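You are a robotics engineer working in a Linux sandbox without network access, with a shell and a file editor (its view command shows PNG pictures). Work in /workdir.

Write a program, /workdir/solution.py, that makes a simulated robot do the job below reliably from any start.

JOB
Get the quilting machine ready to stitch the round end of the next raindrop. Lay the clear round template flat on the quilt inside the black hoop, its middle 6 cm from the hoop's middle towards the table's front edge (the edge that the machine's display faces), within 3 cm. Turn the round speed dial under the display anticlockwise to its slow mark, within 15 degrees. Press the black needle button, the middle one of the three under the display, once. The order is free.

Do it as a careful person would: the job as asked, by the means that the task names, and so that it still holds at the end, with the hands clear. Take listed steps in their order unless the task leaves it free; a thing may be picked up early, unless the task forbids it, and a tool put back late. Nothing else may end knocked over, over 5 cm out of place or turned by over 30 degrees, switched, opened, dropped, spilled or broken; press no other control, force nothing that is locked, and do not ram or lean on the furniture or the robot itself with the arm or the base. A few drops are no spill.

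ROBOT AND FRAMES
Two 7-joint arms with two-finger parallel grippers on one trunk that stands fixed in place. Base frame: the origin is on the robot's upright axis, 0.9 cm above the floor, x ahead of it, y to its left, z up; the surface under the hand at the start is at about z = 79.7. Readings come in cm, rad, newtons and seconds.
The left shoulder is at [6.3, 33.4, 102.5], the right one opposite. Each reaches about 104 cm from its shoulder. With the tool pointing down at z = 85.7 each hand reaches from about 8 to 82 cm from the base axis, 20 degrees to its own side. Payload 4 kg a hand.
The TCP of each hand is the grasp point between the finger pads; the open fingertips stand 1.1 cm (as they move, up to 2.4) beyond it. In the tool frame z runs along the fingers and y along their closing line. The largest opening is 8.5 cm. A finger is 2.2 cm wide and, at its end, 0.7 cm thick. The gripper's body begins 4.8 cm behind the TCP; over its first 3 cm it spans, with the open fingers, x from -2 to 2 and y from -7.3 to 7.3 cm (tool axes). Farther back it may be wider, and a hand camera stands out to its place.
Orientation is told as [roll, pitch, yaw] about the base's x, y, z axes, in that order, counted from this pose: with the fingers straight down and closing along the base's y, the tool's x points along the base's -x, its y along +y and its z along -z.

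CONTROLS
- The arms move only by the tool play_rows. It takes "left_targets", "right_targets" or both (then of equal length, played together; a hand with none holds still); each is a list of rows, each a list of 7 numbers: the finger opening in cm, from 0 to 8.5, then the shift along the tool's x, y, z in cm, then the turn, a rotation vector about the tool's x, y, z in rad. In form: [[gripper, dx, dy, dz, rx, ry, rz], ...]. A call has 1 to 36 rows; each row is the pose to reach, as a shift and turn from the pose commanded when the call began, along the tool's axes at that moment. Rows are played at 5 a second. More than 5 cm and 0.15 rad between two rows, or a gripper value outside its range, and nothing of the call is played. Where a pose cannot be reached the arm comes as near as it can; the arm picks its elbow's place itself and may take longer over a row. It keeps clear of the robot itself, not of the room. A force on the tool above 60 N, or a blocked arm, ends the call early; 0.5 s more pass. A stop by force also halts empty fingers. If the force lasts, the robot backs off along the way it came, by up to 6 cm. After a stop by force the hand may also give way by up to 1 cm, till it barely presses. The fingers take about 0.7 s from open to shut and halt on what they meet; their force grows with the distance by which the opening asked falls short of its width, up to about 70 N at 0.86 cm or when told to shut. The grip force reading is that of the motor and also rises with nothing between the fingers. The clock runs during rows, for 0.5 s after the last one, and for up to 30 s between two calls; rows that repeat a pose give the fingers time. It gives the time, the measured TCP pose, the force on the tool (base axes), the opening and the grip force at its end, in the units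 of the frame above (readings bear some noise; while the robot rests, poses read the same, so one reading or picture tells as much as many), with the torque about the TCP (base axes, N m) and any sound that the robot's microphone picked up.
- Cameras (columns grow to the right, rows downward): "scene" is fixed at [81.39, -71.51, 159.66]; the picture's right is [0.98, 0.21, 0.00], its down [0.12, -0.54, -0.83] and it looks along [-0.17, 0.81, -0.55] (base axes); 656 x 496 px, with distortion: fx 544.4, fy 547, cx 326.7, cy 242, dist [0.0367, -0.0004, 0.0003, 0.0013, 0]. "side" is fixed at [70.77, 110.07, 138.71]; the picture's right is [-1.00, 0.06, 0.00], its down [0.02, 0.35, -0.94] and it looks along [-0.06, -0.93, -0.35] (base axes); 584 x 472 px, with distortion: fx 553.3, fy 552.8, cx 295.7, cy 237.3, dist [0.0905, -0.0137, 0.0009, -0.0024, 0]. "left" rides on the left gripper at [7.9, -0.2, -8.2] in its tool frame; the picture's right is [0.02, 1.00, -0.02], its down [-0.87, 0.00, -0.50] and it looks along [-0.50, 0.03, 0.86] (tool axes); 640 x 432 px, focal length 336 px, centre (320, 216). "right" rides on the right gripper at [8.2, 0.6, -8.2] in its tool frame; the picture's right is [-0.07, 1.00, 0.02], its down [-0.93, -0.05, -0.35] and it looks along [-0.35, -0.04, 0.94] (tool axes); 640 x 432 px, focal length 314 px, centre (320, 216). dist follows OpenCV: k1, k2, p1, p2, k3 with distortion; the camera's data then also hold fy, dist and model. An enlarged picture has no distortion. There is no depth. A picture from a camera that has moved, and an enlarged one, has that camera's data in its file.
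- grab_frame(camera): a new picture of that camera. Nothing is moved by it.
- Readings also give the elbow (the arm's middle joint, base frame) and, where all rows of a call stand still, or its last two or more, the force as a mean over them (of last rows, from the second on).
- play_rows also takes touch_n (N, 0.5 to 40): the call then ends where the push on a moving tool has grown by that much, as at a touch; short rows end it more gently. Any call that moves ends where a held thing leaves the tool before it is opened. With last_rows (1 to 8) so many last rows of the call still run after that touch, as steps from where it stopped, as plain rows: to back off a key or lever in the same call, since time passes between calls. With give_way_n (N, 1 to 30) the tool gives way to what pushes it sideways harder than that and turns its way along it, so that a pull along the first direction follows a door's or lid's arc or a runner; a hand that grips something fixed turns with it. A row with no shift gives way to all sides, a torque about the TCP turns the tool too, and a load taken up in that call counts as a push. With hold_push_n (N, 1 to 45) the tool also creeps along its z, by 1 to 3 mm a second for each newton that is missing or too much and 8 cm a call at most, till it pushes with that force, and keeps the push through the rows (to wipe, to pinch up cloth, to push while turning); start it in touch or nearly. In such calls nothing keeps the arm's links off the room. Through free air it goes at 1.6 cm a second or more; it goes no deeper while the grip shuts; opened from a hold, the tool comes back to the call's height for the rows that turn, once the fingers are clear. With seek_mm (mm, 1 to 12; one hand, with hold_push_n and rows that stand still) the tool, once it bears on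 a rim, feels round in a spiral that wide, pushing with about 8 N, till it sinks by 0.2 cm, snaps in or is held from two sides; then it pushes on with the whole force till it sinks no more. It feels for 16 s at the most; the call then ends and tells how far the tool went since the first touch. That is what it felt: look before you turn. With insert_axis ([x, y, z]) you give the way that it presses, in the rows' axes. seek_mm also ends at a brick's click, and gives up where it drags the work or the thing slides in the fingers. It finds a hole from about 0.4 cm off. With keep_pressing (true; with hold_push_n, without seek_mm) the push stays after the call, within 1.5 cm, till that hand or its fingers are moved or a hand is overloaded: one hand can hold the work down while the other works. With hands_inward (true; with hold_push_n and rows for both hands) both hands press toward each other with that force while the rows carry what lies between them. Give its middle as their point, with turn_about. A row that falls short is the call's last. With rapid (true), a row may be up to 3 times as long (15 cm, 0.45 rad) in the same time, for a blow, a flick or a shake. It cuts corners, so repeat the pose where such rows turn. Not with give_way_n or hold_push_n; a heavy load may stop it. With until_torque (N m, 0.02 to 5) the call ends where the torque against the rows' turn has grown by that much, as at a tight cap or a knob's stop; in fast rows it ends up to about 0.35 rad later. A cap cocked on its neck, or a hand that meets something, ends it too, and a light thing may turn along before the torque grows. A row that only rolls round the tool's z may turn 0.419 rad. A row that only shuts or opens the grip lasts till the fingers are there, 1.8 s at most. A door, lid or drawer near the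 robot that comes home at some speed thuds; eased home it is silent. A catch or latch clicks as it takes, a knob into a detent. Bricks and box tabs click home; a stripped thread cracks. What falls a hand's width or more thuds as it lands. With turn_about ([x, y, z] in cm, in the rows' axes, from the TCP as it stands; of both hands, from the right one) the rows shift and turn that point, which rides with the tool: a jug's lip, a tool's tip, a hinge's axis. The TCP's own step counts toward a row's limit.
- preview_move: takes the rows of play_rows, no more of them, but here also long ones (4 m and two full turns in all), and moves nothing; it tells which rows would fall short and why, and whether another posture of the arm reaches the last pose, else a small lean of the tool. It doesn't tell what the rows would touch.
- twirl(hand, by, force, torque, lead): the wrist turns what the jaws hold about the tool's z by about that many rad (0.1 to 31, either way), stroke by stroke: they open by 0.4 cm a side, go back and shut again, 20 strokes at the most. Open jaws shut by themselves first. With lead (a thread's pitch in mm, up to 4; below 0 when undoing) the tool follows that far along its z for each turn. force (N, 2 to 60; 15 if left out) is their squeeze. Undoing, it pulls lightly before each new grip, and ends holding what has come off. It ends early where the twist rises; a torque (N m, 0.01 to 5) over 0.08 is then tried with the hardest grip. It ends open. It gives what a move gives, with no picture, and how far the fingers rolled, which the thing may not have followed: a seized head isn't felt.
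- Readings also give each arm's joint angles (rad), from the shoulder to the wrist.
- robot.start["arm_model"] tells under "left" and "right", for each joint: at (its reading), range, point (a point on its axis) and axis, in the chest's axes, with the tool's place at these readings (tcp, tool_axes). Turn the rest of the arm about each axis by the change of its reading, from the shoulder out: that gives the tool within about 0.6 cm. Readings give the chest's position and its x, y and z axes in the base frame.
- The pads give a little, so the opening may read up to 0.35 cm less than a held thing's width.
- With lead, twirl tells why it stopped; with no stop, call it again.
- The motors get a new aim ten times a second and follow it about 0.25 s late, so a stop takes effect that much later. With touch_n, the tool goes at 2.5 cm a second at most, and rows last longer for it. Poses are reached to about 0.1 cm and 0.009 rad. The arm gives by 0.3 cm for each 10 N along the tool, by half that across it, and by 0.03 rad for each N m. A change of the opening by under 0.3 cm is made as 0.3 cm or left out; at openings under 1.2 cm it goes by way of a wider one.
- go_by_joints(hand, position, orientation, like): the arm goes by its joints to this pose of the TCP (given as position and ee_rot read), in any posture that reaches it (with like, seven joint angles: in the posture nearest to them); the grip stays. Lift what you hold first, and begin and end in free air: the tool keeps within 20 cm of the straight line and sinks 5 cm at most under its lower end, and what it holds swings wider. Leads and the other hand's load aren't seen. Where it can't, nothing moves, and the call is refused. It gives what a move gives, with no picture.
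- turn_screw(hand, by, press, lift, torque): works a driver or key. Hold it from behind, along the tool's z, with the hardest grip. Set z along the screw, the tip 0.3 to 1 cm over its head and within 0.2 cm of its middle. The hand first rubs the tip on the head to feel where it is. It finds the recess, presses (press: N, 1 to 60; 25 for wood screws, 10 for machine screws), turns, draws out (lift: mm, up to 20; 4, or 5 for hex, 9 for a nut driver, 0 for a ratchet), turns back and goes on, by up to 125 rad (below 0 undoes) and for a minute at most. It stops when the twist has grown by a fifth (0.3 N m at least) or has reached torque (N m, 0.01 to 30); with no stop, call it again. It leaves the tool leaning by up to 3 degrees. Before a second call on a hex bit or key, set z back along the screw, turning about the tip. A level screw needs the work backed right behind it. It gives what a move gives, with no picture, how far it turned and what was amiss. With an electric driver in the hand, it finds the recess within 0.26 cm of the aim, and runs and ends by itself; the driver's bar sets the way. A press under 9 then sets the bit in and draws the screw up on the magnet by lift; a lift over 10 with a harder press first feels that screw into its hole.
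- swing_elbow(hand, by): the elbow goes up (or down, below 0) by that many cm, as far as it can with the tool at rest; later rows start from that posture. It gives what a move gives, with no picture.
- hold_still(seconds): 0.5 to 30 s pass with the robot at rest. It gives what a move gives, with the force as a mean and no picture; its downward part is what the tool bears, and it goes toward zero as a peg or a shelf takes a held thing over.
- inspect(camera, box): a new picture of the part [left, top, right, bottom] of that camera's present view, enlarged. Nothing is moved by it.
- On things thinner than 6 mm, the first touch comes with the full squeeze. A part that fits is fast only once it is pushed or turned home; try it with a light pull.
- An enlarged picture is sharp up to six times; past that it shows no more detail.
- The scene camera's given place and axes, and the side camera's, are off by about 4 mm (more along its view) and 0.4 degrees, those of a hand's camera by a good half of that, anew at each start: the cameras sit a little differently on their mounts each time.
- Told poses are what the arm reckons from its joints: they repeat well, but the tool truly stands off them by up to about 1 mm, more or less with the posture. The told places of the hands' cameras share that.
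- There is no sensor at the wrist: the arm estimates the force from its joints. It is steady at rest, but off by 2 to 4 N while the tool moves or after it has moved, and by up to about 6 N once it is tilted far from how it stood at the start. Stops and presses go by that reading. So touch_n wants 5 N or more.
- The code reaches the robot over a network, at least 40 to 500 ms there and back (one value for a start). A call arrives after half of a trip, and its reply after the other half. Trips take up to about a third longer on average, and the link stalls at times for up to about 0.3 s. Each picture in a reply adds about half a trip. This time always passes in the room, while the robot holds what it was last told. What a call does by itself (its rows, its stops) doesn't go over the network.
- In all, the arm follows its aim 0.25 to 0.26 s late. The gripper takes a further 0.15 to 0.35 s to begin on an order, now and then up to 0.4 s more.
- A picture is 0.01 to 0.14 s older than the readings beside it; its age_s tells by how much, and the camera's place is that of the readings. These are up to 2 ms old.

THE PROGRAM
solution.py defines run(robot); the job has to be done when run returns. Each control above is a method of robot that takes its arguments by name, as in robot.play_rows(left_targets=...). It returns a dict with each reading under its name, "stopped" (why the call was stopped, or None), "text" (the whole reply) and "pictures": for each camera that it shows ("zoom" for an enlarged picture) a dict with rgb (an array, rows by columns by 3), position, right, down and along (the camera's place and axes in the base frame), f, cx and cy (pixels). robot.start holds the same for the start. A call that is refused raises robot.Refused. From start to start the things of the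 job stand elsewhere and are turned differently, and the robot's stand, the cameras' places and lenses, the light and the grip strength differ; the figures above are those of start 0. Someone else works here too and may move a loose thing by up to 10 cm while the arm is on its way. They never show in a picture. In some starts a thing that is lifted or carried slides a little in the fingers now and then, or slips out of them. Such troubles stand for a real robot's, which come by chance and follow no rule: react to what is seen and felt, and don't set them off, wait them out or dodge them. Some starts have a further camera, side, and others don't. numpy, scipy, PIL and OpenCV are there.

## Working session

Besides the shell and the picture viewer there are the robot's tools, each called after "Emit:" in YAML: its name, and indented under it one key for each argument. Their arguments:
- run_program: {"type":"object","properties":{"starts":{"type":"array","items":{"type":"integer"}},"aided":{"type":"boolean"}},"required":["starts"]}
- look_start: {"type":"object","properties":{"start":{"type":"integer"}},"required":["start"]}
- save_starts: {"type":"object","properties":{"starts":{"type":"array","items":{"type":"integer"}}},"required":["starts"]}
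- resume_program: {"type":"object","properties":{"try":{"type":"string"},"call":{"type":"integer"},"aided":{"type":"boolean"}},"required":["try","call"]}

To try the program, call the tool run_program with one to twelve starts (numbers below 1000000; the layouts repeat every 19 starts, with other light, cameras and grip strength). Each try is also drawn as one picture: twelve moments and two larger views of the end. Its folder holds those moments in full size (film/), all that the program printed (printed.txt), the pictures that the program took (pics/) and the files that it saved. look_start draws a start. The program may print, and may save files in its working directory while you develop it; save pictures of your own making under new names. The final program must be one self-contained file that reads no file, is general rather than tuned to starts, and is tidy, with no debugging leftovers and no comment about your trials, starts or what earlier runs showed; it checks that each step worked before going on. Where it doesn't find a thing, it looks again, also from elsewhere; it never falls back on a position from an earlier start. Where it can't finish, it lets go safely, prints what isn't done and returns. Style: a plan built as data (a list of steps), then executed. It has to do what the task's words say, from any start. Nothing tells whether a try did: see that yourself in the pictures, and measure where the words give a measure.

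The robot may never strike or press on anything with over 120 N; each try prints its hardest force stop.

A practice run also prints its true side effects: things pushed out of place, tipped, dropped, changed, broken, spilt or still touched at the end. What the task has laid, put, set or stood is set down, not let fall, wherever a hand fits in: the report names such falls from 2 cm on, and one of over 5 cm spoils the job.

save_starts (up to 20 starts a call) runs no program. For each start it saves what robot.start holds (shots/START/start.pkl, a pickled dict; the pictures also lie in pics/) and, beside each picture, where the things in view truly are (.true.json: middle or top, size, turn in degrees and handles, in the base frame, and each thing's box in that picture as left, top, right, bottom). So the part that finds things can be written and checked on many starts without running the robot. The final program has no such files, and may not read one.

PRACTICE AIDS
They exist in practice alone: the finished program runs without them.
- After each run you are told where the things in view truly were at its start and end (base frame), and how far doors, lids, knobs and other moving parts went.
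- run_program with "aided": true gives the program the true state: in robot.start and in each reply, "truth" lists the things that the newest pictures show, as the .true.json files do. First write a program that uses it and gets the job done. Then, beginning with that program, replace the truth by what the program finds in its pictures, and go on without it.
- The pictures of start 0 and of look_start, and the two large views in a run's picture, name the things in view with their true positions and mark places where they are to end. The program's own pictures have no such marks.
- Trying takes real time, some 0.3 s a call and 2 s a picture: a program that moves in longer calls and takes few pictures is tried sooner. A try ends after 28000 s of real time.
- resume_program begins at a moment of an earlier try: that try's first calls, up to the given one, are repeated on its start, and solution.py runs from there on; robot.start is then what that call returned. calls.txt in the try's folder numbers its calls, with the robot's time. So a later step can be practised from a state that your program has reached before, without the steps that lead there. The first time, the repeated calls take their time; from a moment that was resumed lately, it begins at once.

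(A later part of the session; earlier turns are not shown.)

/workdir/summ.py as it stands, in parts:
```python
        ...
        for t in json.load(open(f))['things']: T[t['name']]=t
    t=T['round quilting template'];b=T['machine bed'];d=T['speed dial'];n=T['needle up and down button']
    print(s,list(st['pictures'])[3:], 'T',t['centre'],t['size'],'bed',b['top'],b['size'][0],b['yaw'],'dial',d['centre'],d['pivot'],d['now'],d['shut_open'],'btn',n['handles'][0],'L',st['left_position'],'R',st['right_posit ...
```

View /workdir/pics/all_scene.png

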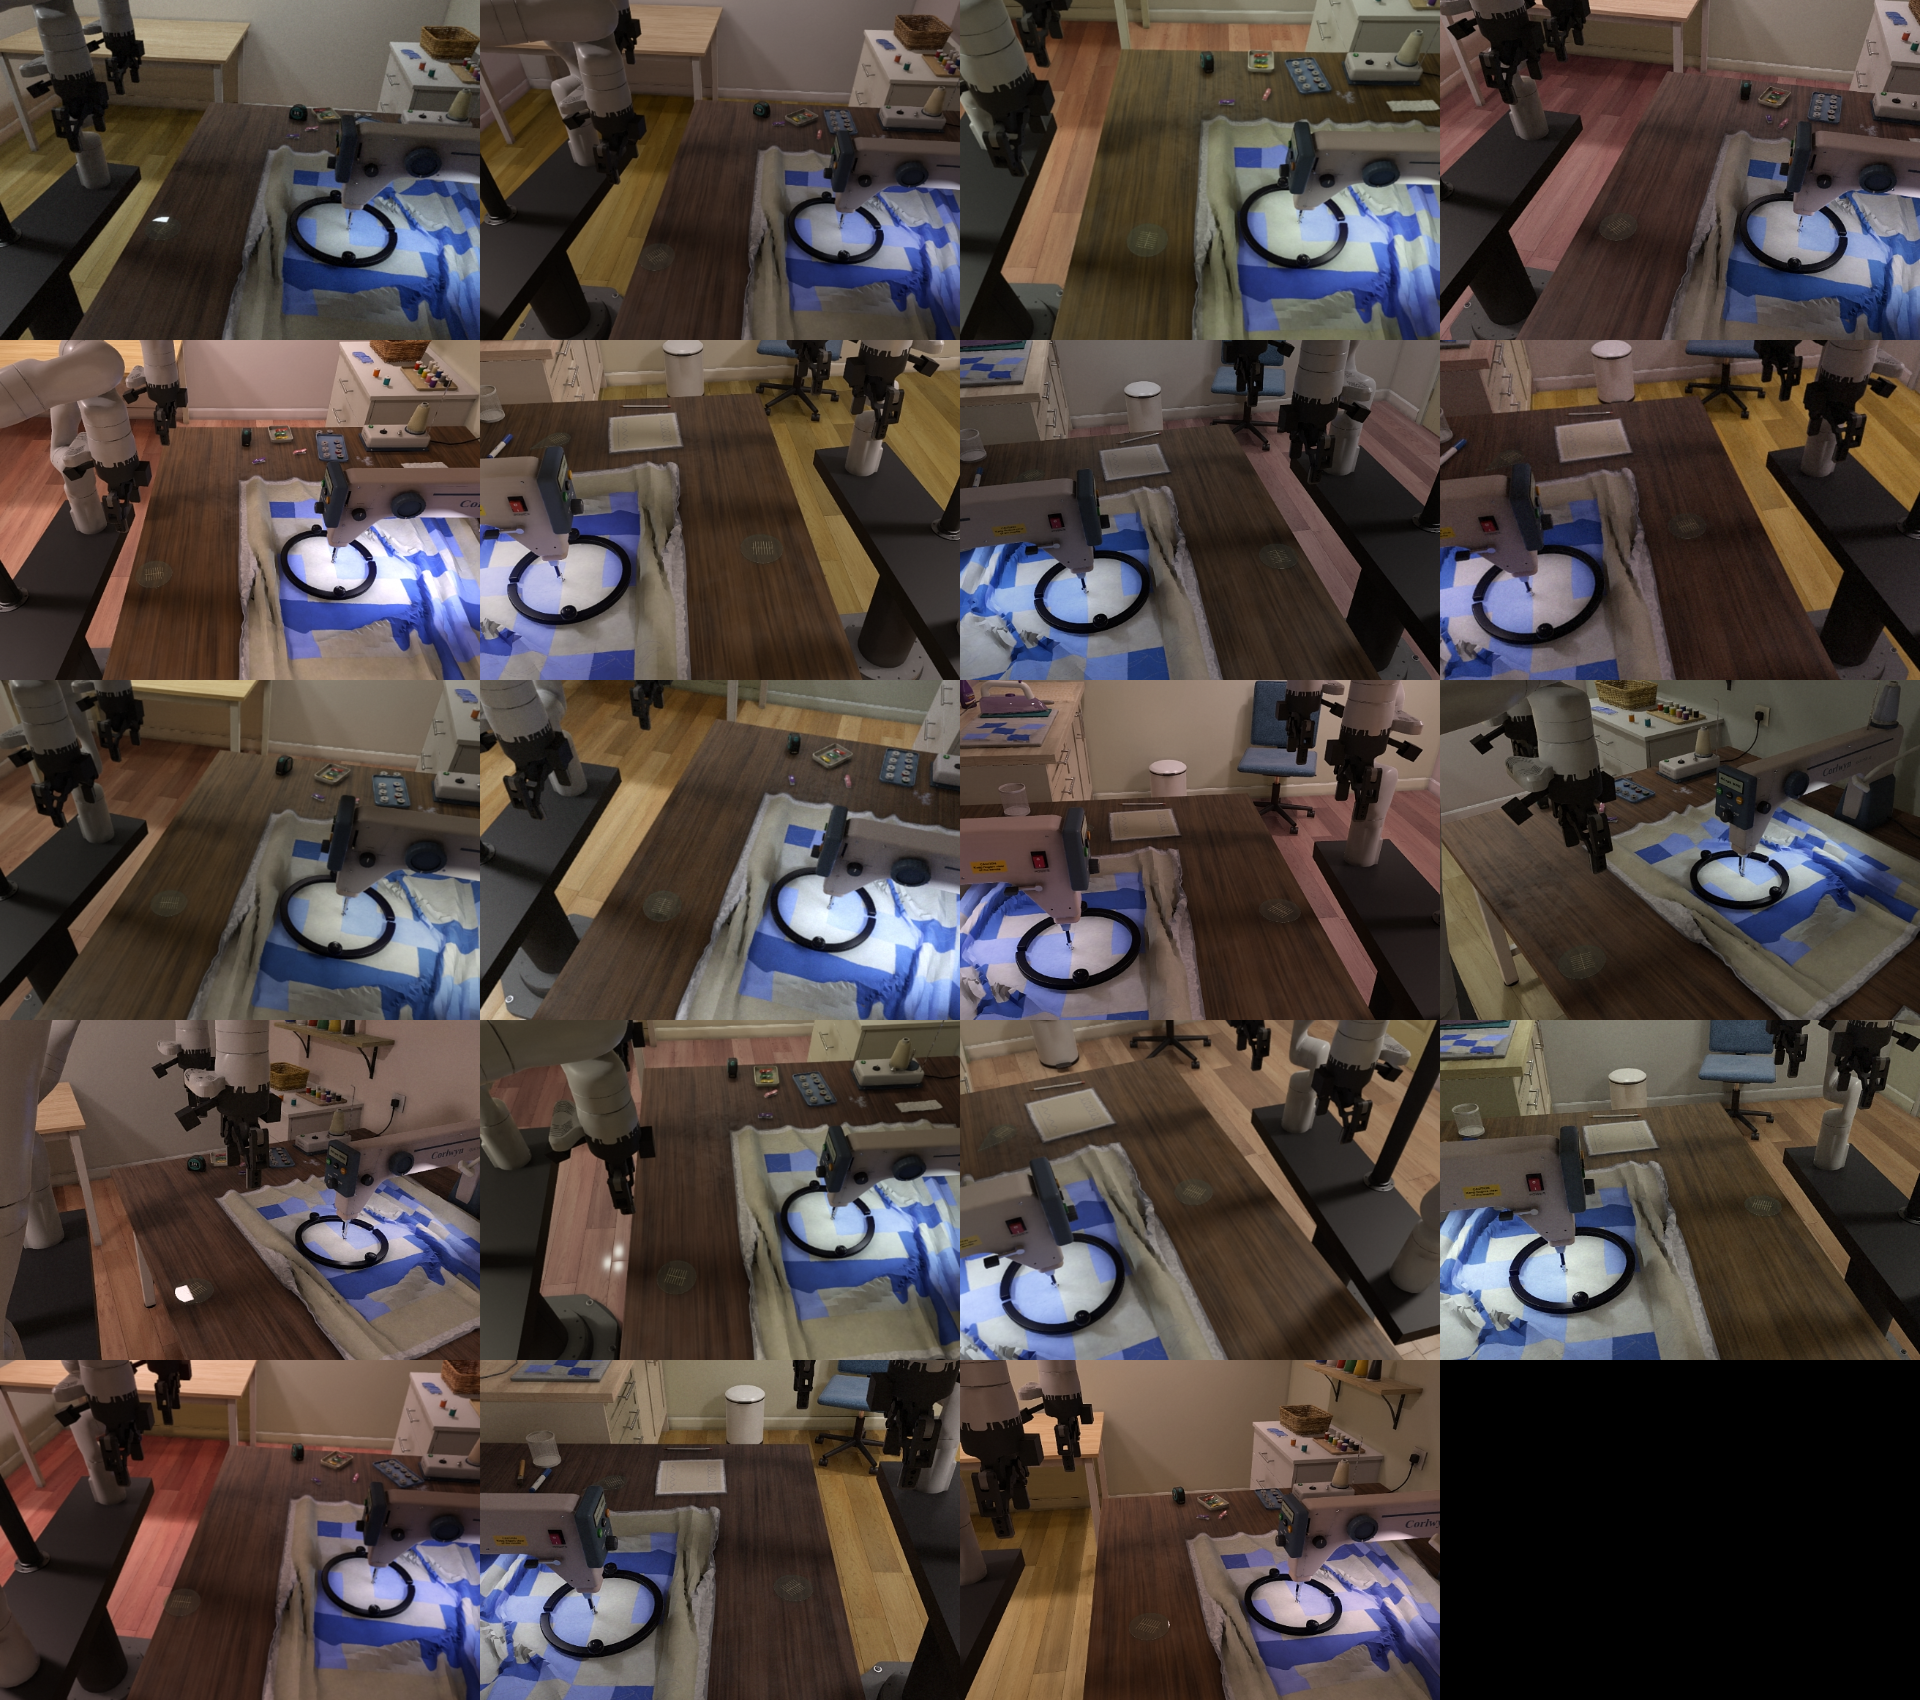

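View /workdir/pics/all_left.png

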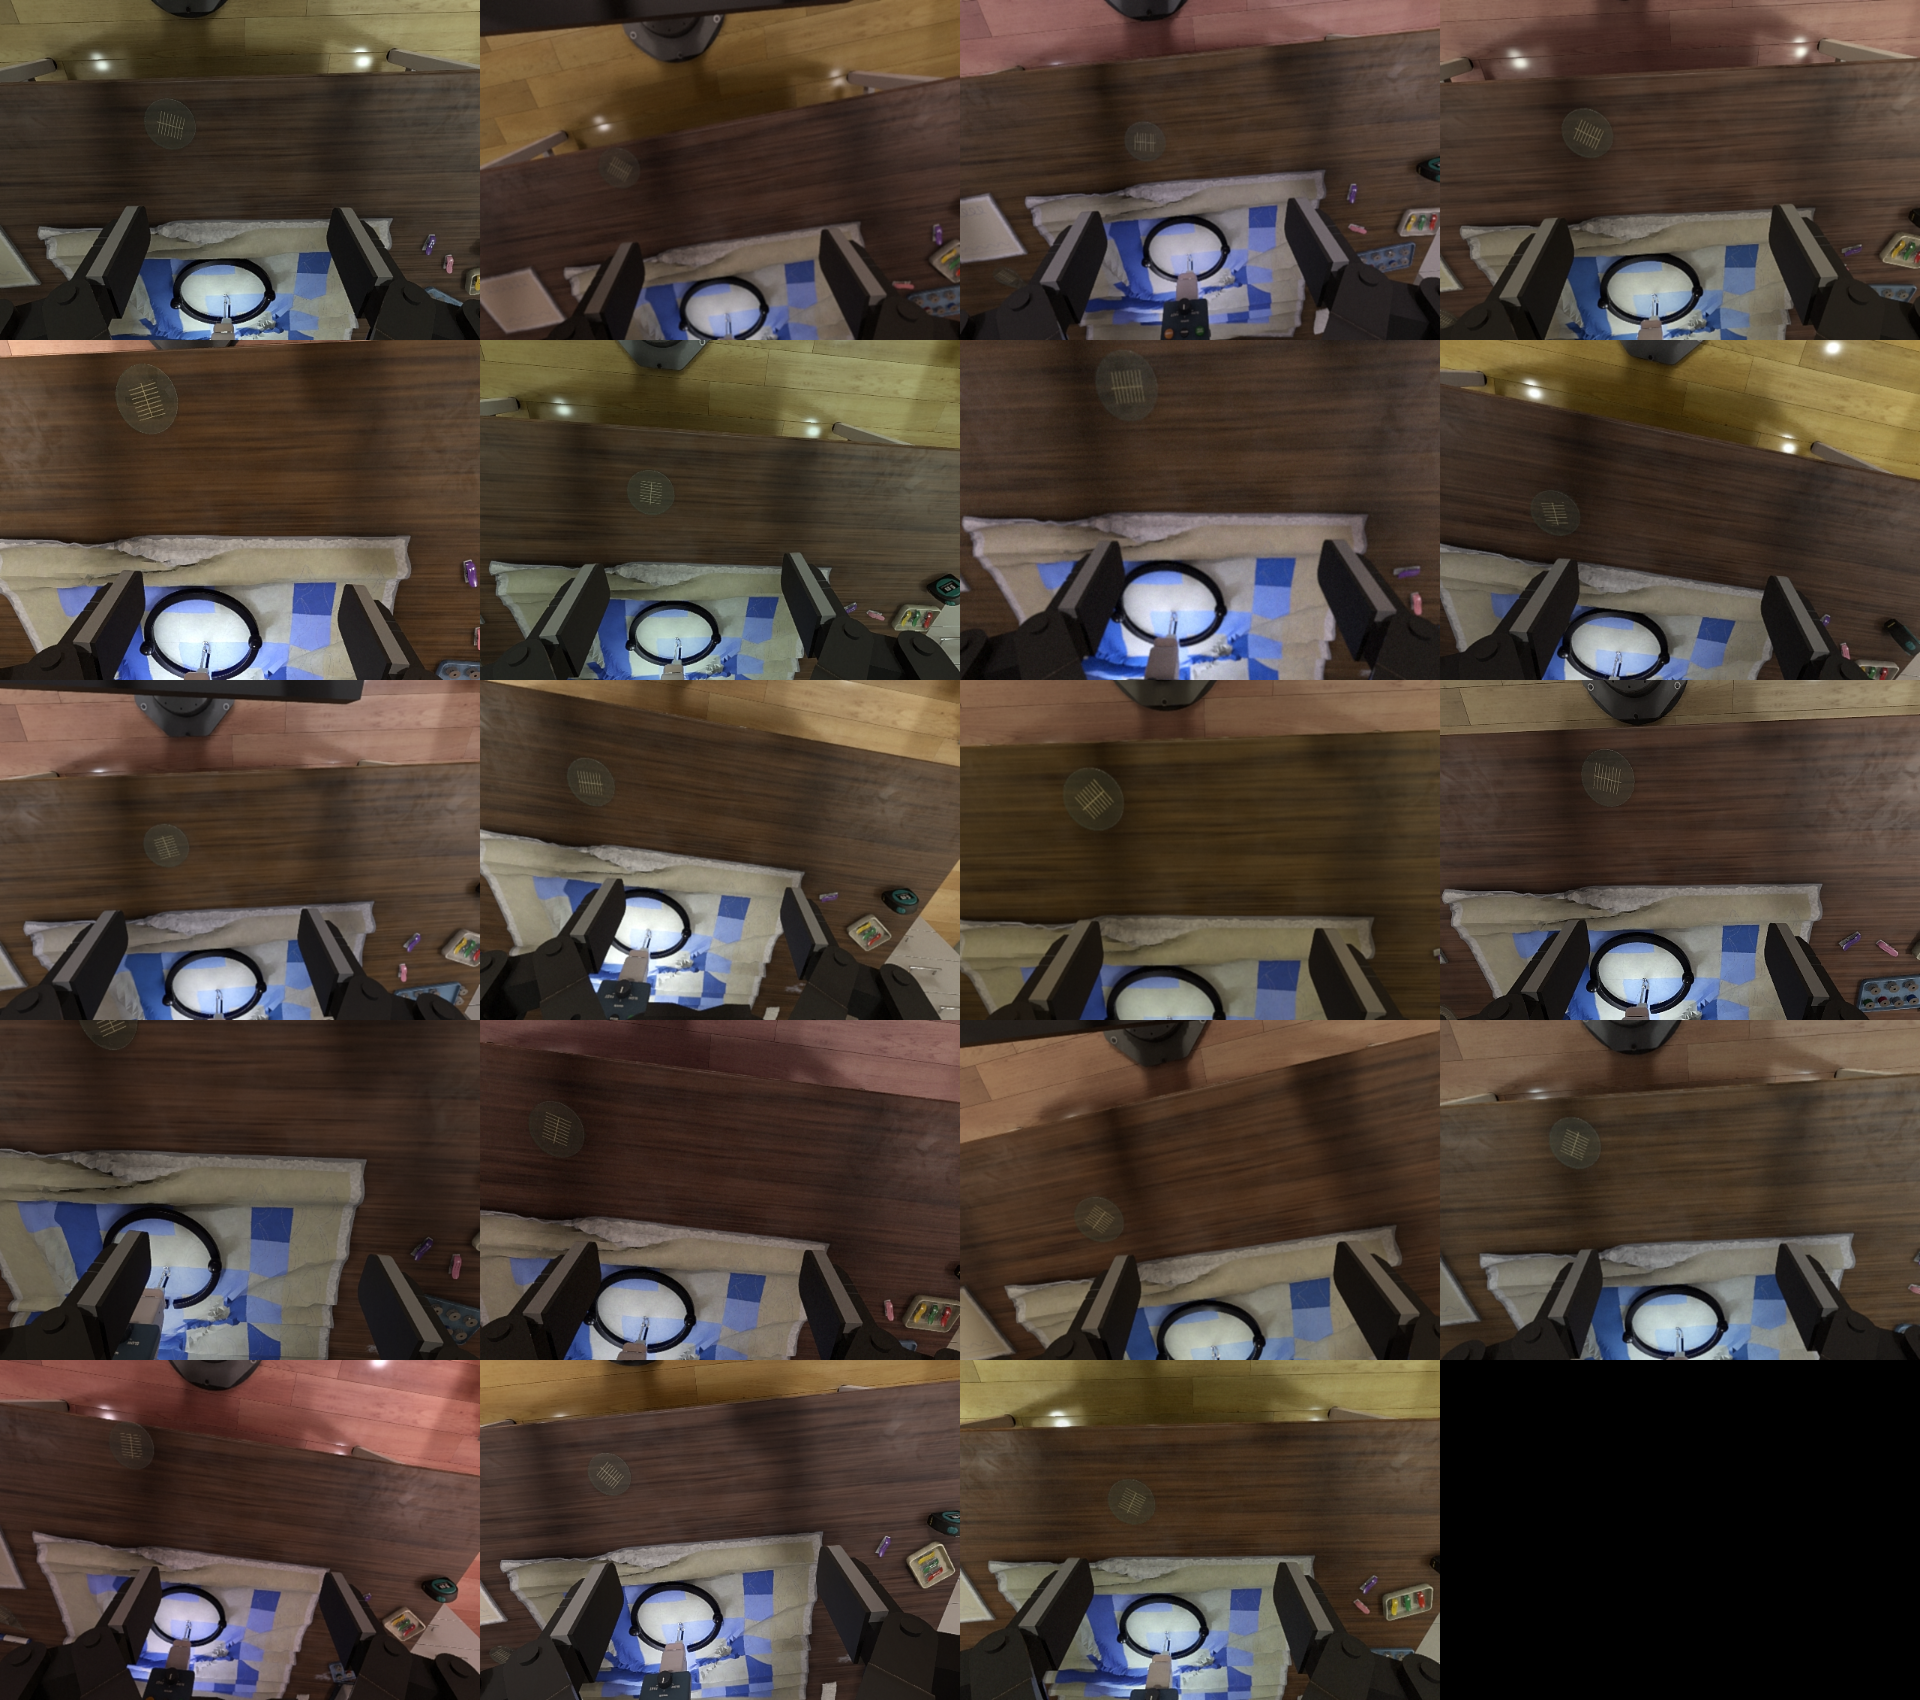

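```bash
cd /workdir; python3 - <<'E'
import json,glob
for s in (4,12,17):
    T={}
    for f in glob.glob(f'shots/{s}/pics/*.true.json'):
        for t in json.load(open(f))['things']: T[t['name']]=t
    for k,v in T.items():
        if k not in('speed dial','needle up and down button'): print(s,v)
E
cat > lib.py <<'E'
import pickle,json,glob,numpy as np,cv2
def load(s):
    st=pickle.load(open(f'/workdir/shots/{s}/start.pkl','rb'))
    T={}
    for f in glob.glob(f'/workdir/shots/{s}/pics/*.true.json'):
        for t in json.load(open(f))['things']: T[t['name']]=t
    return st,T
def proj(p,X):
    d=np.asarray(X,float)-p['position']
    z=d@p['along'];x=d@p['right']/z;y=d@p['down']/z
    if p.get('dist') is not None:
        k1,k2,p1,p2,k3=p['dist'];r=x*x+y*y;g=1+r*(k1+r*(k2+r*k3))
        x,y=x*g+2*p1*x*y+p2*(r+2*x*x),y*g+p1*(r+2*y*y)+2*p2*x*y
    return np.stack([p['cx']+p['f']*x,p['cy']+p.get('fy',p['f'])*y],-1)
def ortho(p,o,u,v,nu,nv):
    j,i=np.meshgrid(np.arange(nu),np.arange(nv))
    X=np.asarray(o)+j[...,None]*np.asarray(u)+i[...,None]*np.asarray(v)
    m=proj(p,X).astype(np.float32)
    return cv2.remap(p['rgb'],m[...,0],m[...,1],cv2.INTER_CUBIC)
E
python3 - <<'E'
import sys; sys.path.insert(0,'/workdir')
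from lib import *
ims=[]
for s in (0,4,12,16,7,18):
    st,T=load(s)
    print(s,{c:(p['rgb'].shape,p['f'],p.get('model'),p.get('dist')) for c,p in st['pictures'].items()})
    z=T['machine bed']['top'][2]
    im=ortho(st['pictures']['right'],[110,50,z],[0,-.2,0],[-.2,0,0],500,550)
    im=(255*(im/255.)**.6).astype(np.uint8)
    for x in range(0,110,10): cv2.putText(im,'-%d'%x,(0,int((110-x)*5)+4),0,.4,(255,255,0))
    ims.append(im[...,::-1])
cv2.imwrite('pics/o.png',np.vstack([np.hstack(ims[:3]),np.hstack(ims[3:])]))
E
```

```text
4 {'name': 'round quilting template', 'centre': [33.6, 7.9, 79.7], 'size': [10.4, 10.4, 0.6], 'yaw': 107.0, 'tilt': 0, 'foot_top_z': [79.4, 80.0], 'box': [154, 30, 238, 119]}
4 {'name': 'machine bed', 'top': [85.6, 17.3, 79.4], 'size': [35.5, 35.5], 'yaw': -86.0}
4 {'name': 'start and stop button', 'centre': [78.6, 20.3, 108.6], 'handles': [[78.4, 20.3, 108.6]], 'moves': 'slides', 'axis': [1.0, 0.08, 0.0], 'now': -0.0, 'shut_open': [0.0, 0.2]}
4 {'name': 'machine lamp button', 'centre': [79.2, 13.3, 108.6], 'handles': [[78.9, 13.2, 108.6]], 'moves': 'slides', 'axis': [1.0, 0.08, 0.0], 'now': -0.0, 'shut_open': [0.0, 0.2]}
12 {'name': 'round quilting template', 'centre': [38.1, 3.9, 69.7], 'size': [9.0, 9.0, 0.6], 'yaw': 112.0, 'tilt': 0, 'foot_top_z': [69.4, 70.0], 'box': [106, 0, 185, 38]}
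12 {'name': 'machine bed', 'top': [83.0, 10.6, 69.4], 'size': [31.4, 31.4], 'yaw': -86.0}
12 {'name': 'start and stop button', 'centre': [76.8, 13.4, 95.1], 'handles': [[76.6, 13.3, 95.1]], 'moves': 'slides', 'axis': [1.0, 0.06, 0.0], 'now': -0.0, 'shut_open': [0.0, 0.2]}
12 {'name': 'machine lamp button', 'centre': [77.2, 7.1, 95.1], 'handles': [[77.0, 7.1, 95.1]], 'moves': 'slides', 'axis': [1.0, 0.06, 0.0], 'now': -0.0, 'shut_open': [0.0, 0.2]}
12 {'name': 'machine power switch', 'centre': [84.6, 14.1, 93.8], 'handles': [[84.6, 14.2, 92.9]], 'moves': 'turns', 'axis': [-1.0, -0.06, 0.0], 'pivot': [84.6, 13.9, 93.8], 'now': 7.0, 'shut_open': [-7.0, 7.0]}
17 {'name': 'round quilting template', 'centre': [44.7, 6.8, 70.5], 'size': [8.7, 8.7, 0.6], 'yaw': 130.0, 'tilt': 0, 'foot_top_z': [70.2, 70.8], 'box': [144, 117, 202, 172]}
17 {'name': 'machine bed', 'top': [86.9, 15.4, 70.2], 'size': [31.5, 31.5], 'yaw': -89.0}
17 {'name': 'machine lamp button', 'centre': [80.9, 12.1, 96.1], 'handles': [[80.7, 12.1, 96.1]], 'moves': 'slides', 'axis': [1.0, 0.01, 0.0], 'now': -0.0, 'shut_open': [0.0, 0.2]}
0 {'scene': ((496, 656, 3), 544.4, 'radial', array([ 0.0367, -0.0004,  0.0003,  0.0013,  0.    ])), 'right': ((432, 640, 3), 314.1, None, None), 'left': ((432, 640, 3), 335.8, None, None), 'side': ((472, 584, 3), 553.3, 'radial', array([ 0.0905, -0.0137,  0.0009, -0.0024,  0.    ]))}
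4 {'scene': ((496, 656, 3), 553.1, 'radial', array([ 0.1   , -0.0276, -0.0001,  0.0003,  0.    ])), 'right': ((432, 640, 3), 365.4, None, None), 'left': ((432, 640, 3), 364.8, None, None), 'side': ((472, 584, 3), 653.8, 'radial', array([ 0.0769, -0.0305, -0.0003, -0.0017,  0.    ]))}
12 {'scene': ((496, 656, 3), 588.1, 'radial', array([ 0.0631, -0.0134, -0.0005, -0.0011,  0.    ])), 'right': ((432, 640, 3), 382.5, None, None), 'left': ((432, 640, 3), 383.8, None, None), 'side': ((472, 584, 3), 640.9, 'radial', array([ 0.0972, -0.0312, -0.0007,  0.0006,  0.    ]))}
16 {'scene': ((496, 656, 3), 567.4, 'radial', array([ 0.0635, -0.0233, -0.0015, -0.0005,  0.    ])), 'right': ((432, 640, 3), 349.0, None, None), 'left': ((432, 640, 3), 313.5, None, None), 'side': ((472, 584, 3), 601.1, 'radial', array([ 0.0955, -0.0243,  0.0003,  0.0008,  0.    ]))}
7 {'scene': ((496, 656, 3), 656.3, 'radial', array([ 0.0771, -0.0176,  0.0005, -0.0002,  0.    ])), 'right': ((432, 640, 3), 340.9, None, None), 'left': ((432, 640, 3), 339.0, None, None), 'side': ((472, 584, 3), 480.9, 'radial', array([ 0.0516, -0.0049, -0.0001, -0.0013,  0.    ]))}
18 {'scene': ((496, 656, 3), 586.1, 'radial', array([ 0.0479, -0.0179,  0.0005,  0.0011,  0.    ])), 'right': ((432, 640, 3), 324.3, None, None), 'left': ((432, 640, 3), 334.4, None, None), 'side': ((472, 584, 3), 556.0, 'radial', array([ 0.0967, -0.0191, -0.0013,  0.0006,  0.    ]))}
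```

View /workdir/pics/o.png

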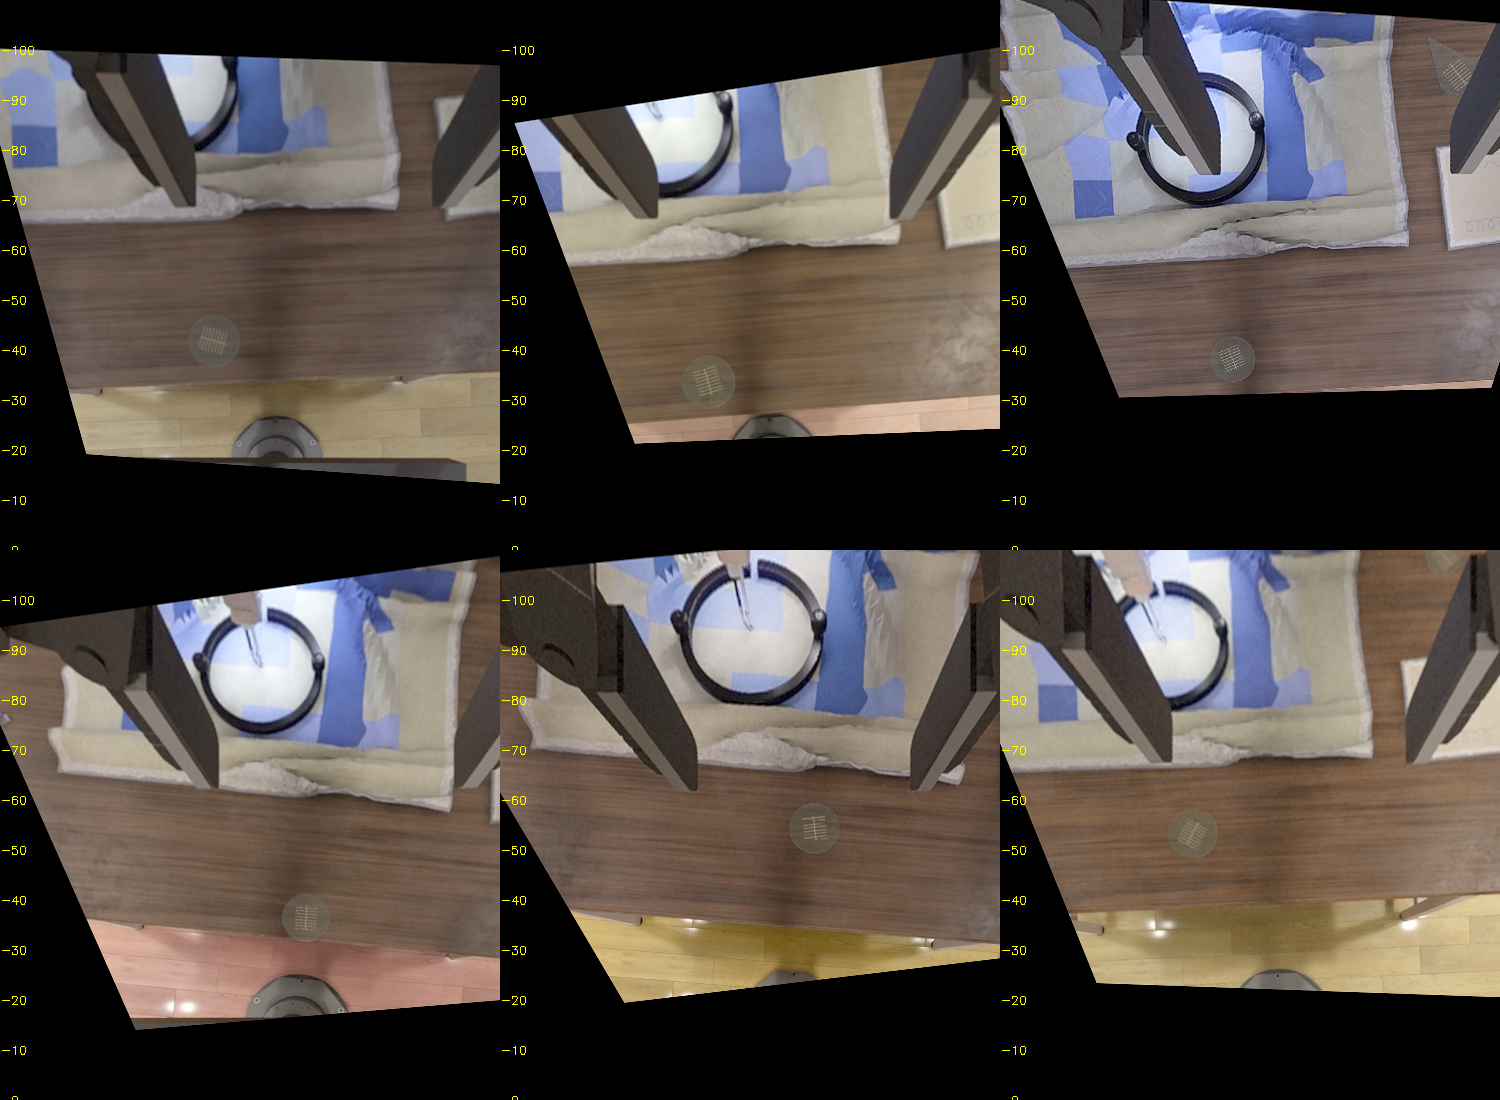

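```bash
cd /workdir; cat > base.py <<'E'
import numpy as np, cv2, pickle
from scipy.spatial.transform import Rotation as Rot
R0=np.diag([-1.,1.,-1.])
UP=np.array([0,0,1.])
def unit(v):
    v=np.asarray(v,float); return v/np.linalg.norm(v)
def frame(z,x):
    z=unit(z);x=np.asarray(x,float);x=unit(x-z*(x@z));return np.column_stack([x,np.cross(z,x),z])
def aim(yaw,dip,roll=0):
    y,d=np.radians([yaw,dip])
    h=np.array([np.cos(y),np.sin(y),0])
    return frame(h*np.cos(d)-UP*np.sin(d),h*np.sin(d)+UP*np.cos(d))@Rot.from_rotvec([0,0,np.radians(roll)]).as_matrix()
class Arm:
    def __init__(s,robot,name):
        s.r=robot;s.n=name;s.read(robot.start);s.sync();s.g=min(8.5,max(0,s.w))
    def read(s,o):
        s.o=o;n=s.n
        s.p=np.array(o[n+'_position']);s.R=Rot.from_euler('xyz',o[n+'_ee_rot']).as_matrix()@R0
        s.f=np.array(o[n+'_ft_force']);s.w=o[n+'_grip_width'];s.q=np.array(o[n+'_joint angles'])
    def sync(s): s.cp=s.p.copy();s.cR=s.R.copy()
    def rows(s,ways,step=4.,turn=.14):
        rows=[];p0,Ra,g0=s.cp,s.cR,s.g
        for p,R,g in ways:
            p=p0 if p is None else np.asarray(p,float);R=Ra if R is None else R;g=g0 if g is None else g
            rv=Rot.from_matrix(Ra.T@R).as_rotvec()
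            n=max(1,int(np.ceil(max(np.linalg.norm(p-p0)/step,np.linalg.norm(rv)/turn))))
            for k in range(1,n+1):
                pk=p0+(p-p0)*k/n;Rk=Ra@Rot.from_rotvec(rv*k/n).as_matrix()
                rows.append((pk,Rk,g))
            p0,Ra,g0=p,R,g
        return rows
    def rel(s,rows): return [[float(g)]+list(map(float,s.cR.T@(p-s.cp)))+list(map(float,Rot.from_matrix(s.cR.T@R).as_rotvec())) for p,R,g in rows]
    def path(s,ways,step=4.,turn=.14,tag='',**kw):
        rows=s.rows(ways,step,turn)
        while rows:
            c,rows=rows[:36],rows[36:]
            o=s.r.play_rows(**{s.n+'_targets':s.rel(c)},**kw);s.read(o)
            s.cp,s.cR,s.g=c[-1]
            e=s.p-s.cp;er=Rot.from_matrix(s.cR.T@s.R).magnitude()
            print(tag,s.n,'t',o['t'],'p',s.p,'err',e.round(2),round(er,3),'f',s.f,'w',s.w,'gf',o[s.n+'_grasp_force'],'q',s.q.round(2),o['stopped'])
            if o['stopped'] or np.linalg.norm(e)>1: s.sync()
            if o['stopped']: break
        return o
    def go(s,p=None,R=None,g=None,**kw): return s.path([(p,R,g)],**kw)
    def joints(s,p,R,like=None):
        kw={} if like is None else {'like':list(map(float,like))}
        o=s.r.go_by_joints(hand=s.n,position=list(map(float,p)),orientation=list(map(float,Rot.from_matrix(R@R0).as_euler('xyz'))),**kw)
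        s.read(o);s.sync();print('joints',s.n,'t',o['t'],s.p,s.q.round(2),o['stopped']);return o
def truth(o): return {t['name']:t for t in o['truth']}
E
cat base.py - > solution.py <<'E'
def run(robot):
    T=truth(robot.start);L=Arm(robot,'left');R=Arm(robot,'right')
    bed=np.array(T['machine bed']['top']);yaw=T['machine bed']['yaw']+90
    dial=np.array(T['speed dial']['pivot']);ax=unit(T['speed dial']['axis'])
    o=L.go(L.p+[2,0,0]);print(o['text'],list(o),list(o['pictures']))
    o=L.joints(dial-ax*30+UP*2,aim(yaw,15),like=[0.3,0,0,2,0,-.5,0]);print(o['text'])
    o=robot.grab_frame(camera='left');print(o['text'],list(o))
    L.go(dial-ax*12-UP*0,aim(yaw,0))
    robot.grab_frame(camera='left')
    o=robot.inspect(camera='left',box=[220,60,420,260]);print(o['text'],{k:(v if k!='rgb' else v.shape) for k,v in o['pictures']['zoom'].items()})
    print(robot.preview_move(left_targets=[[8.5,0,0,60,0,0,0]])['text'])
    L.go(bed-ax*20+UP*14,aim(yaw,30))
    robot.grab_frame(camera='left')
    robot.inspect(camera='side',box=[50,150,320,420])
    robot.inspect(camera='scene',box=[300,150,570,420])
E
```

```text
(no output)
```

Emit:
run_program:
  starts: [0]
  aided: true

```text
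start 0: the program ran to its end; ended at 17 s after 11 calls; force stops 0; side effects: none; picture: runs/002_start0/film.png
truly, at the start (base frame, cm): round quilting template middle [41.6, 7.5, 80.0], turned 164.0 degrees; machine bed top [93.6, 18.1, 79.7], turned -88.0 degrees; speed dial middle [86.0, 17.7, 103.4], turned to 70.0 degrees (shut 0.0, open 140.0); needle up and down button middle [86.7, 17.8, 109.2], slid to -0.0 (shut 0.0, open 0.2)
truly, at the end (base frame, cm): round quilting template middle [41.6, 7.5, 80.0], turned 164.0 degrees; machine bed top [93.6, 18.1, 79.7], turned -88.0 degrees; speed dial middle [86.0, 17.7, 103.4], turned to 70.0 degrees (shut 0.0, open 140.0); needle up and down button middle [86.7, 17.8, 109.2], slid to -0.0 (shut 0.0, open 0.2); start and stop button middle [86.6, 21.4, 109.2], slid to -0.0 (shut 0.0, open 0.2); machine lamp button middle [86.9, 14.2, 109.2], slid to -0.0 (shut 0.0, open 0.2); quilting hoop middle [91.6, 17.4, 82.1], turned -88.0 degrees; quilting foot middle [93.5, 19.2, 84.3], slid to -0.0 (shut 0.0, open 1.0); needle bar middle [93.7, 18.1, 84.4], slid to -0.0 (shut 0.0, open 3.4); thread take-up lever middle [91.8, 14.3, 107.5], slid to -0.0 (shut -0.2, open 3.6); thread tension dial middle [95.3, 14.0, 104.6], turned to 70.0 degrees (shut 0.0, open 140.0); machine power switch middle [95.5, 22.0, 107.7], turned to 7.0 degrees (shut -7.0, open 7.0); foot lifter lever middle [99.6, 22.6, 101.4], turned to -0.0 degrees (shut 0.0, open 50.0); patchwork quilt middle [103.0, 16.7, 80.8], its own corners [[64.3, 60.0, 80.1], [67.7, -28.1, 79.9], [141.5, -26.8, 80.1], [145.8, 61.4, 80.1]], 86% lying open; handwheel middle [106.0, 13.6, 108.5], turned to 0.0 degrees (shut 0.0, open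 360.0)
truly, parts that move: speed dial turns from 0 (shut) to 140 (open) degrees: 70 at the start, 70 to 70 on the way, 70 at the end; needle up and down button slides from 0 (shut) to 2 (open) mm: -0 at the start, -0 to -0 on the way, -0 at the end; start and stop button slides from 0 (shut) to 2 (open) mm: -0 at the start, -0 to -0 on the way, -0 at the end; machine lamp button slides from 0 (shut) to 2 (open) mm: -0 at the start, -0 to -0 on the way, -0 at the end; thread tension dial turns from 0 (shut) to 140 (open) degrees: 70 at the start, 70 to 70 on the way, 70 at the end; machine power switch turns from -7 (shut) to 7 (open) degrees: 7 at the start, 7 to 7 on the way, 7 at the end; quilting foot slides from 0 (shut) to 10 (open) mm: -0 at the start, -0 to -0 on the way, -0 at the end; needle bar slides from 0 (shut) to 34 (open) mm: -0 at the start, -0 to -0 on the way, -0 at the end
[5.6, 33.9, 144.51]
right_position: [36.62, -8.57, 120.26]
right_ee_rot: [0.0, 0.0, 0.0]
right_ft_force: [0.4, 0.4, -0.8]
right_wrist_torque: [0.02, 0.0, 0.05]
right_grip_width: 8.53
right_grasp_force: 0.1
right_joint angles: [0.637, 0.208, -0.045, 1.121, 0.01, 1.812, 2.463]
right_elbow: [13.3, -28.29, 143.7]
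left joints allow a turn about the tool's z of: [0.349, -5.76]
chest position: [-0.01, -0.01, 102.47]
chest axes: [[1.0, 0.0, 0.0], [0.0, 1.0, 0.0], [0.0, 0.0, 1.0]] ['stopped', 'text', 't', 'left_position', 'left_ee_rot', 'left_ft_force', 'left_wrist_torque', 'left_grip_width', 'left_grasp_force', 'left_joint angles', 'left_elbow', 'right_position', 'right_ee_rot', 'right_ft_force', 'right_wrist_torque', 'right_grip_width', 'right_grasp_force', 'right_joint angles', 'right_elbow', "left joints allow a turn about the tool's z of", 'chest position', 'chest axes', 'truth', 'pictures'] []
joints left t 10.0 [ 56.99  16.57 105.42] [ 0.65  0.35 -0.04  2.37 -0.86 -1.02  0.34] None
t: 10.0
left_position: [56.99, 16.57, 105.42]
left_ee_rot: [-0.005, 1.311, -3.112]
left_ft_force: [-0.3, -3.4, -1.3]
left_wrist_torque: [0.42, -0.23, 0.54]
left_grip_width: 8.53
left_grasp_force: 0.0
left_joint angles: [0.654, 0.351, -0.038, 2.367, -0.859, -1.018, 0.34]
left_elbow: [17.79, 24.69, 142.01]
right_position: [36.63, -8.57, 120.26]
right_ee_rot: [0.0, 0.0, 0.0]
right_ft_force: [-0.6, -0.6, -1.2]
right_wrist_torque: [0.1, 0.03, 0.18]
right_grip_width: 8.53
right_grasp_force: 0.0
right_joint angles: [0.637, 0.208, -0.045, 1.121, 0.01, 1.812, 2.463]
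right_elbow: [13.3, -28.29, 143.7]
chest position: [-0.01, -0.01, 102.47]
chest axes: [[1.0, 0.0, 0.0], [0.0, 1.0, 0.0], [0.0, 0.0, 1.0]]
taken ['stopped', 'text', 'taken', 'truth', 'pictures']
 left t 12.3 p [ 75.    17.35 103.28] err [-0.01  0.03 -0.12] 0.002 f [-0.3 -4.9 -1.6] w 8.53 gf 0.0 q [ 0.46  0.78  0.07  1.97 -0.48 -1.2   0.13] None
2.16 times; it has an f, cx and cy of its own {'position': array([ 66.81,  17.33, 111.09]), 'right': array([ 0.011 , -0.9997,  0.0209]), 'down': array([-0.5004, -0.0236, -0.8655]), 'along': array([ 0.8657, -0.0009, -0.5006]), 'f': 725.4, 'cx': 320.0, 'cy': 337.0, 'age_s': 0.022, 'rgb': (432, 640, 3)}
left hand would fall short: row 1 (row 1: the arm is stretched; short by 26.5 cm and 0.0 rad; no clear posture reaches the last pose from here)
 left t 15.3 p [73.64 17.31 93.6 ] err [ 0.02  0.01 -0.1 ] 0.002 f [-0.3 -3.2  0.7] w 8.53 gf 0.0 q [ 0.45  0.68  0.1   1.87 -0.7  -0.5   0.37] None
```

```bash
cd /workdir; ls -R runs/002_start0; cat runs/002_start0/calls.txt | cut -c1-200; cat > mont.py <<'E'
import sys,cv2,numpy as np
out,cols,w=sys.argv[1],int(sys.argv[2]),int(sys.argv[3]);fs=sys.argv[4:]
h=int(w*.72);ims=[]
for f in fs:
    im=cv2.imread(f);k=min(w/im.shape[1],h/im.shape[0]);im=cv2.resize(im,None,fx=k,fy=k,interpolation=cv2.INTER_AREA if k<1 else cv2.INTER_CUBIC)[:h,:w]
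    im=(255*(im/255.)**.75).astype(np.uint8)
    c=np.zeros((h,w,3),np.uint8);c[:im.shape[0],:im.shape[1]]=im
    cv2.putText(c,f.replace('runs/','').replace('/pics','').replace('.png',''),(3,12),0,.4,(0,255,255));ims.append(c)
while len(ims)%cols: ims.append(ims[0]*0)
cv2.imwrite(out,np.vstack([np.hstack(ims[i:i+cols]) for i in range(0,len(ims),cols)]))
E
python3 mont.py pics/m.png 3 640 $(ls runs/002_start0/pics/*.png | tail -6); cat $(ls runs/002_start0/pics/*.true.json | tail -3)
```

```text
runs/002_start0:
calls.txt
film
film.png
pics
printed.txt
solution.py

runs/002_start0/film:
00_0s.png
01_0s.png
02_10s.png
03_10s.png
04_10s.png
05_10s.png
06_15s.png
07_15s.png
08_15s.png
09_15s.png
10_17s.png
11_17s.png

runs/002_start0/pics:
000_left.json
000_left.png
000_right.json
000_right.png
000_scene.json
000_scene.png
000_side.json
000_side.png
004_left.json
004_left.png
006_left.json
006_left.png
007_zoom.json
007_zoom.png
011_left.json
011_left.png
012_zoom.json
012_zoom.png
013_zoom.json
013_zoom.png
1 0.9 s play_rows
2 10.0 s go_by_joints
3 10.3 s grab_frame
4 12.3 s play_rows
5 12.6 s grab_frame
6 13.1 s inspect
7 13.6 s preview_move
8 15.3 s play_rows
9 15.6 s grab_frame
10 16.1 s inspect
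11 16.5 s inspectls: cannot access 'runs/002_start0/pics/*.true.json': No such file or directory
```

View /workdir/pics/m.png

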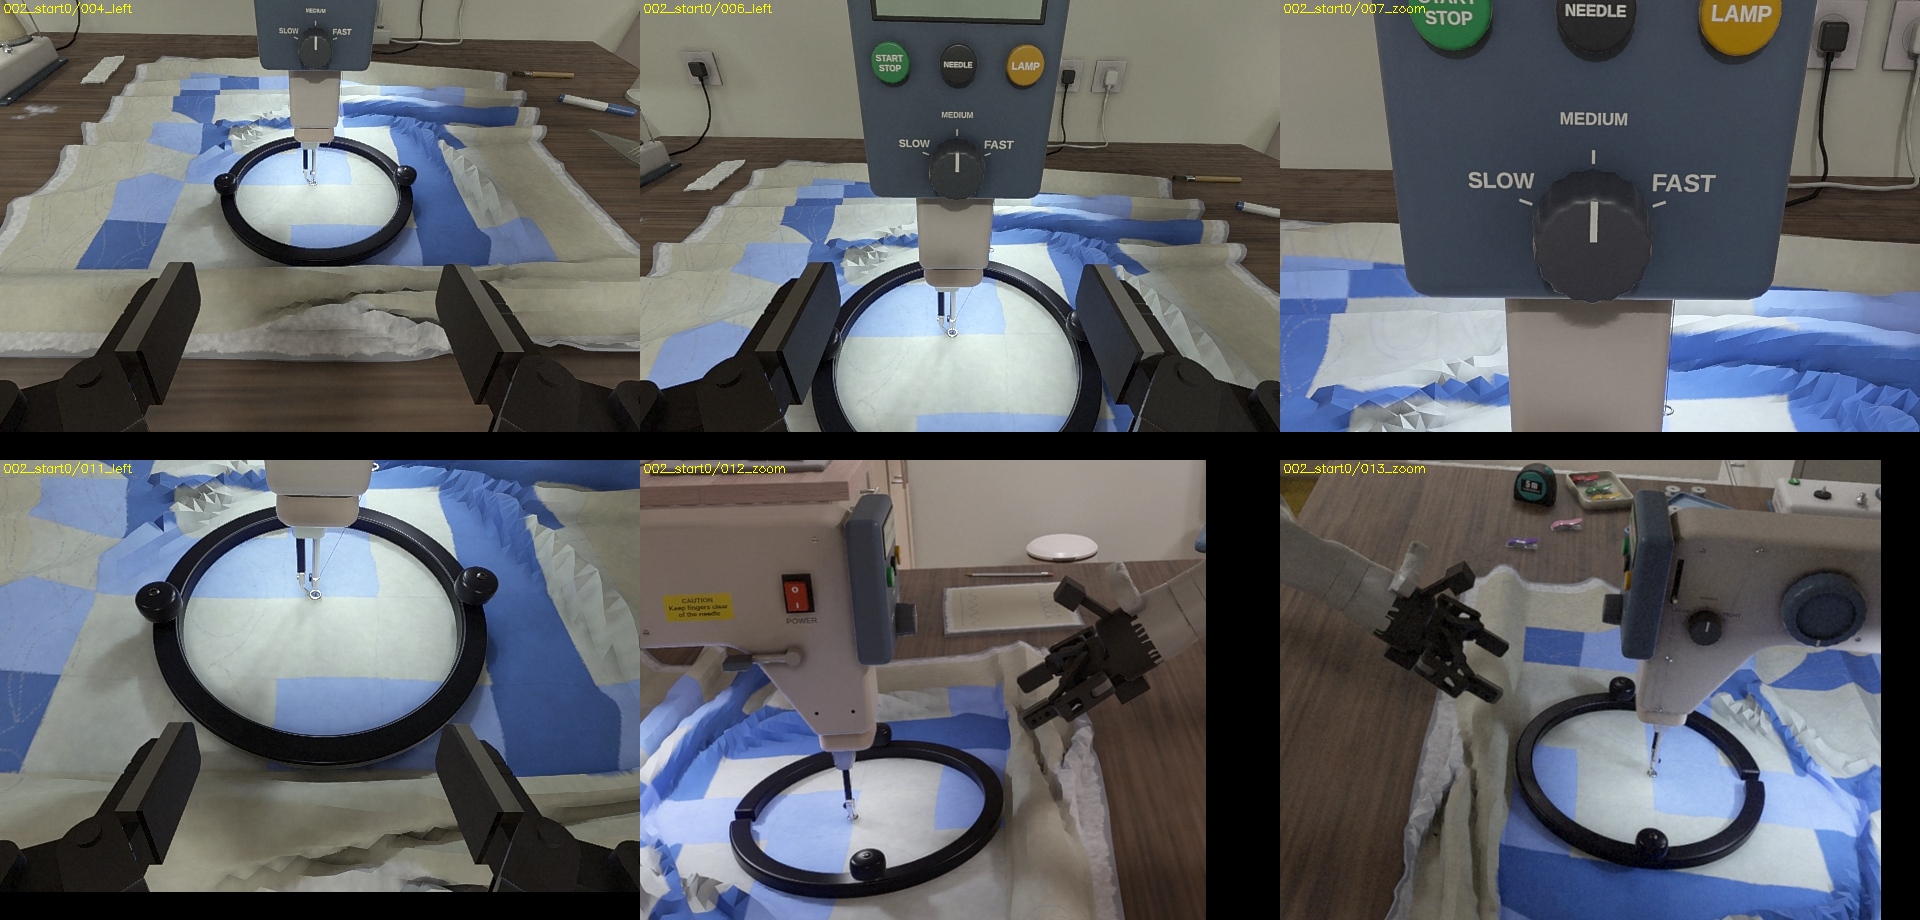

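```bash
cd /workdir; cat >> lib.py <<'E'
def pic(f):
    p={k:(np.array(v) if isinstance(v,list) else v) for k,v in json.load(open(f.replace('.png','')+'.json')).items()}
    p['rgb']=cv2.imread(f.replace('.png','')+'.png')[...,::-1].copy();return p
def ray(p,u,v):
    x,y=(u-p['cx'])/p['f'],(v-p['cy'])/p.get('fy',p['f'])
    d=p['along']+x*p['right']+y*p['down'];return d/np.linalg.norm(d)
def tri(*obs):
    A=np.zeros((3,3));b=np.zeros(3)
    for p,u,v in obs:
        d=ray(p,u,v);M=np.eye(3)-np.outer(d,d);A+=M;b+=M@p['position']
    return np.linalg.solve(A,b)
def gam(im,g=.6): return (255*(im/255.)**g).astype(np.uint8)
E
python3 - <<'E'
from lib import *
d='runs/002_start0/pics/'
ims=[]
for f,z in (('011_left',81.9),('006_left',81.9)):
    im=gam(ortho(pic(d+f),[91.6+16,17.4+16,z],[0,-.05,0],[-.05,0,0],640,640),.5)
    for r in (11,12,13,14): cv2.circle(im,(320,320),r*20,(255,0,0),1)
    cv2.circle(im,(320+16,320+130),102,(0,255,0),1)
    ims.append(im)
a=np.array([1,.04,0]);l=np.array([-.04,1,0])
im=gam(ortho(pic(d+'006_left'),np.array([87,17.8,103.4])+l*8+[0,0,12],-l/40,[0,0,-1/40],640,640))
for r in (1,2,3): cv2.circle(im,(320,480),r*40,(255,0,0),1)
ims.append(im)
cv2.imwrite('pics/o.png',np.hstack(ims)[...,::-1])
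A,B=pic(d+'004_left'),pic(d+'011_left')
print(tri((A,224,178),(B,154,131)),tri((A,406,170),(B,480,115)),tri((A,313,183),(B,315,135)))
E
```

```text
[89.42327    30.6204583  84.13187755] [93.4359593   3.25379588 83.51212031] [93.02267234 17.76497115 80.66754583]
```

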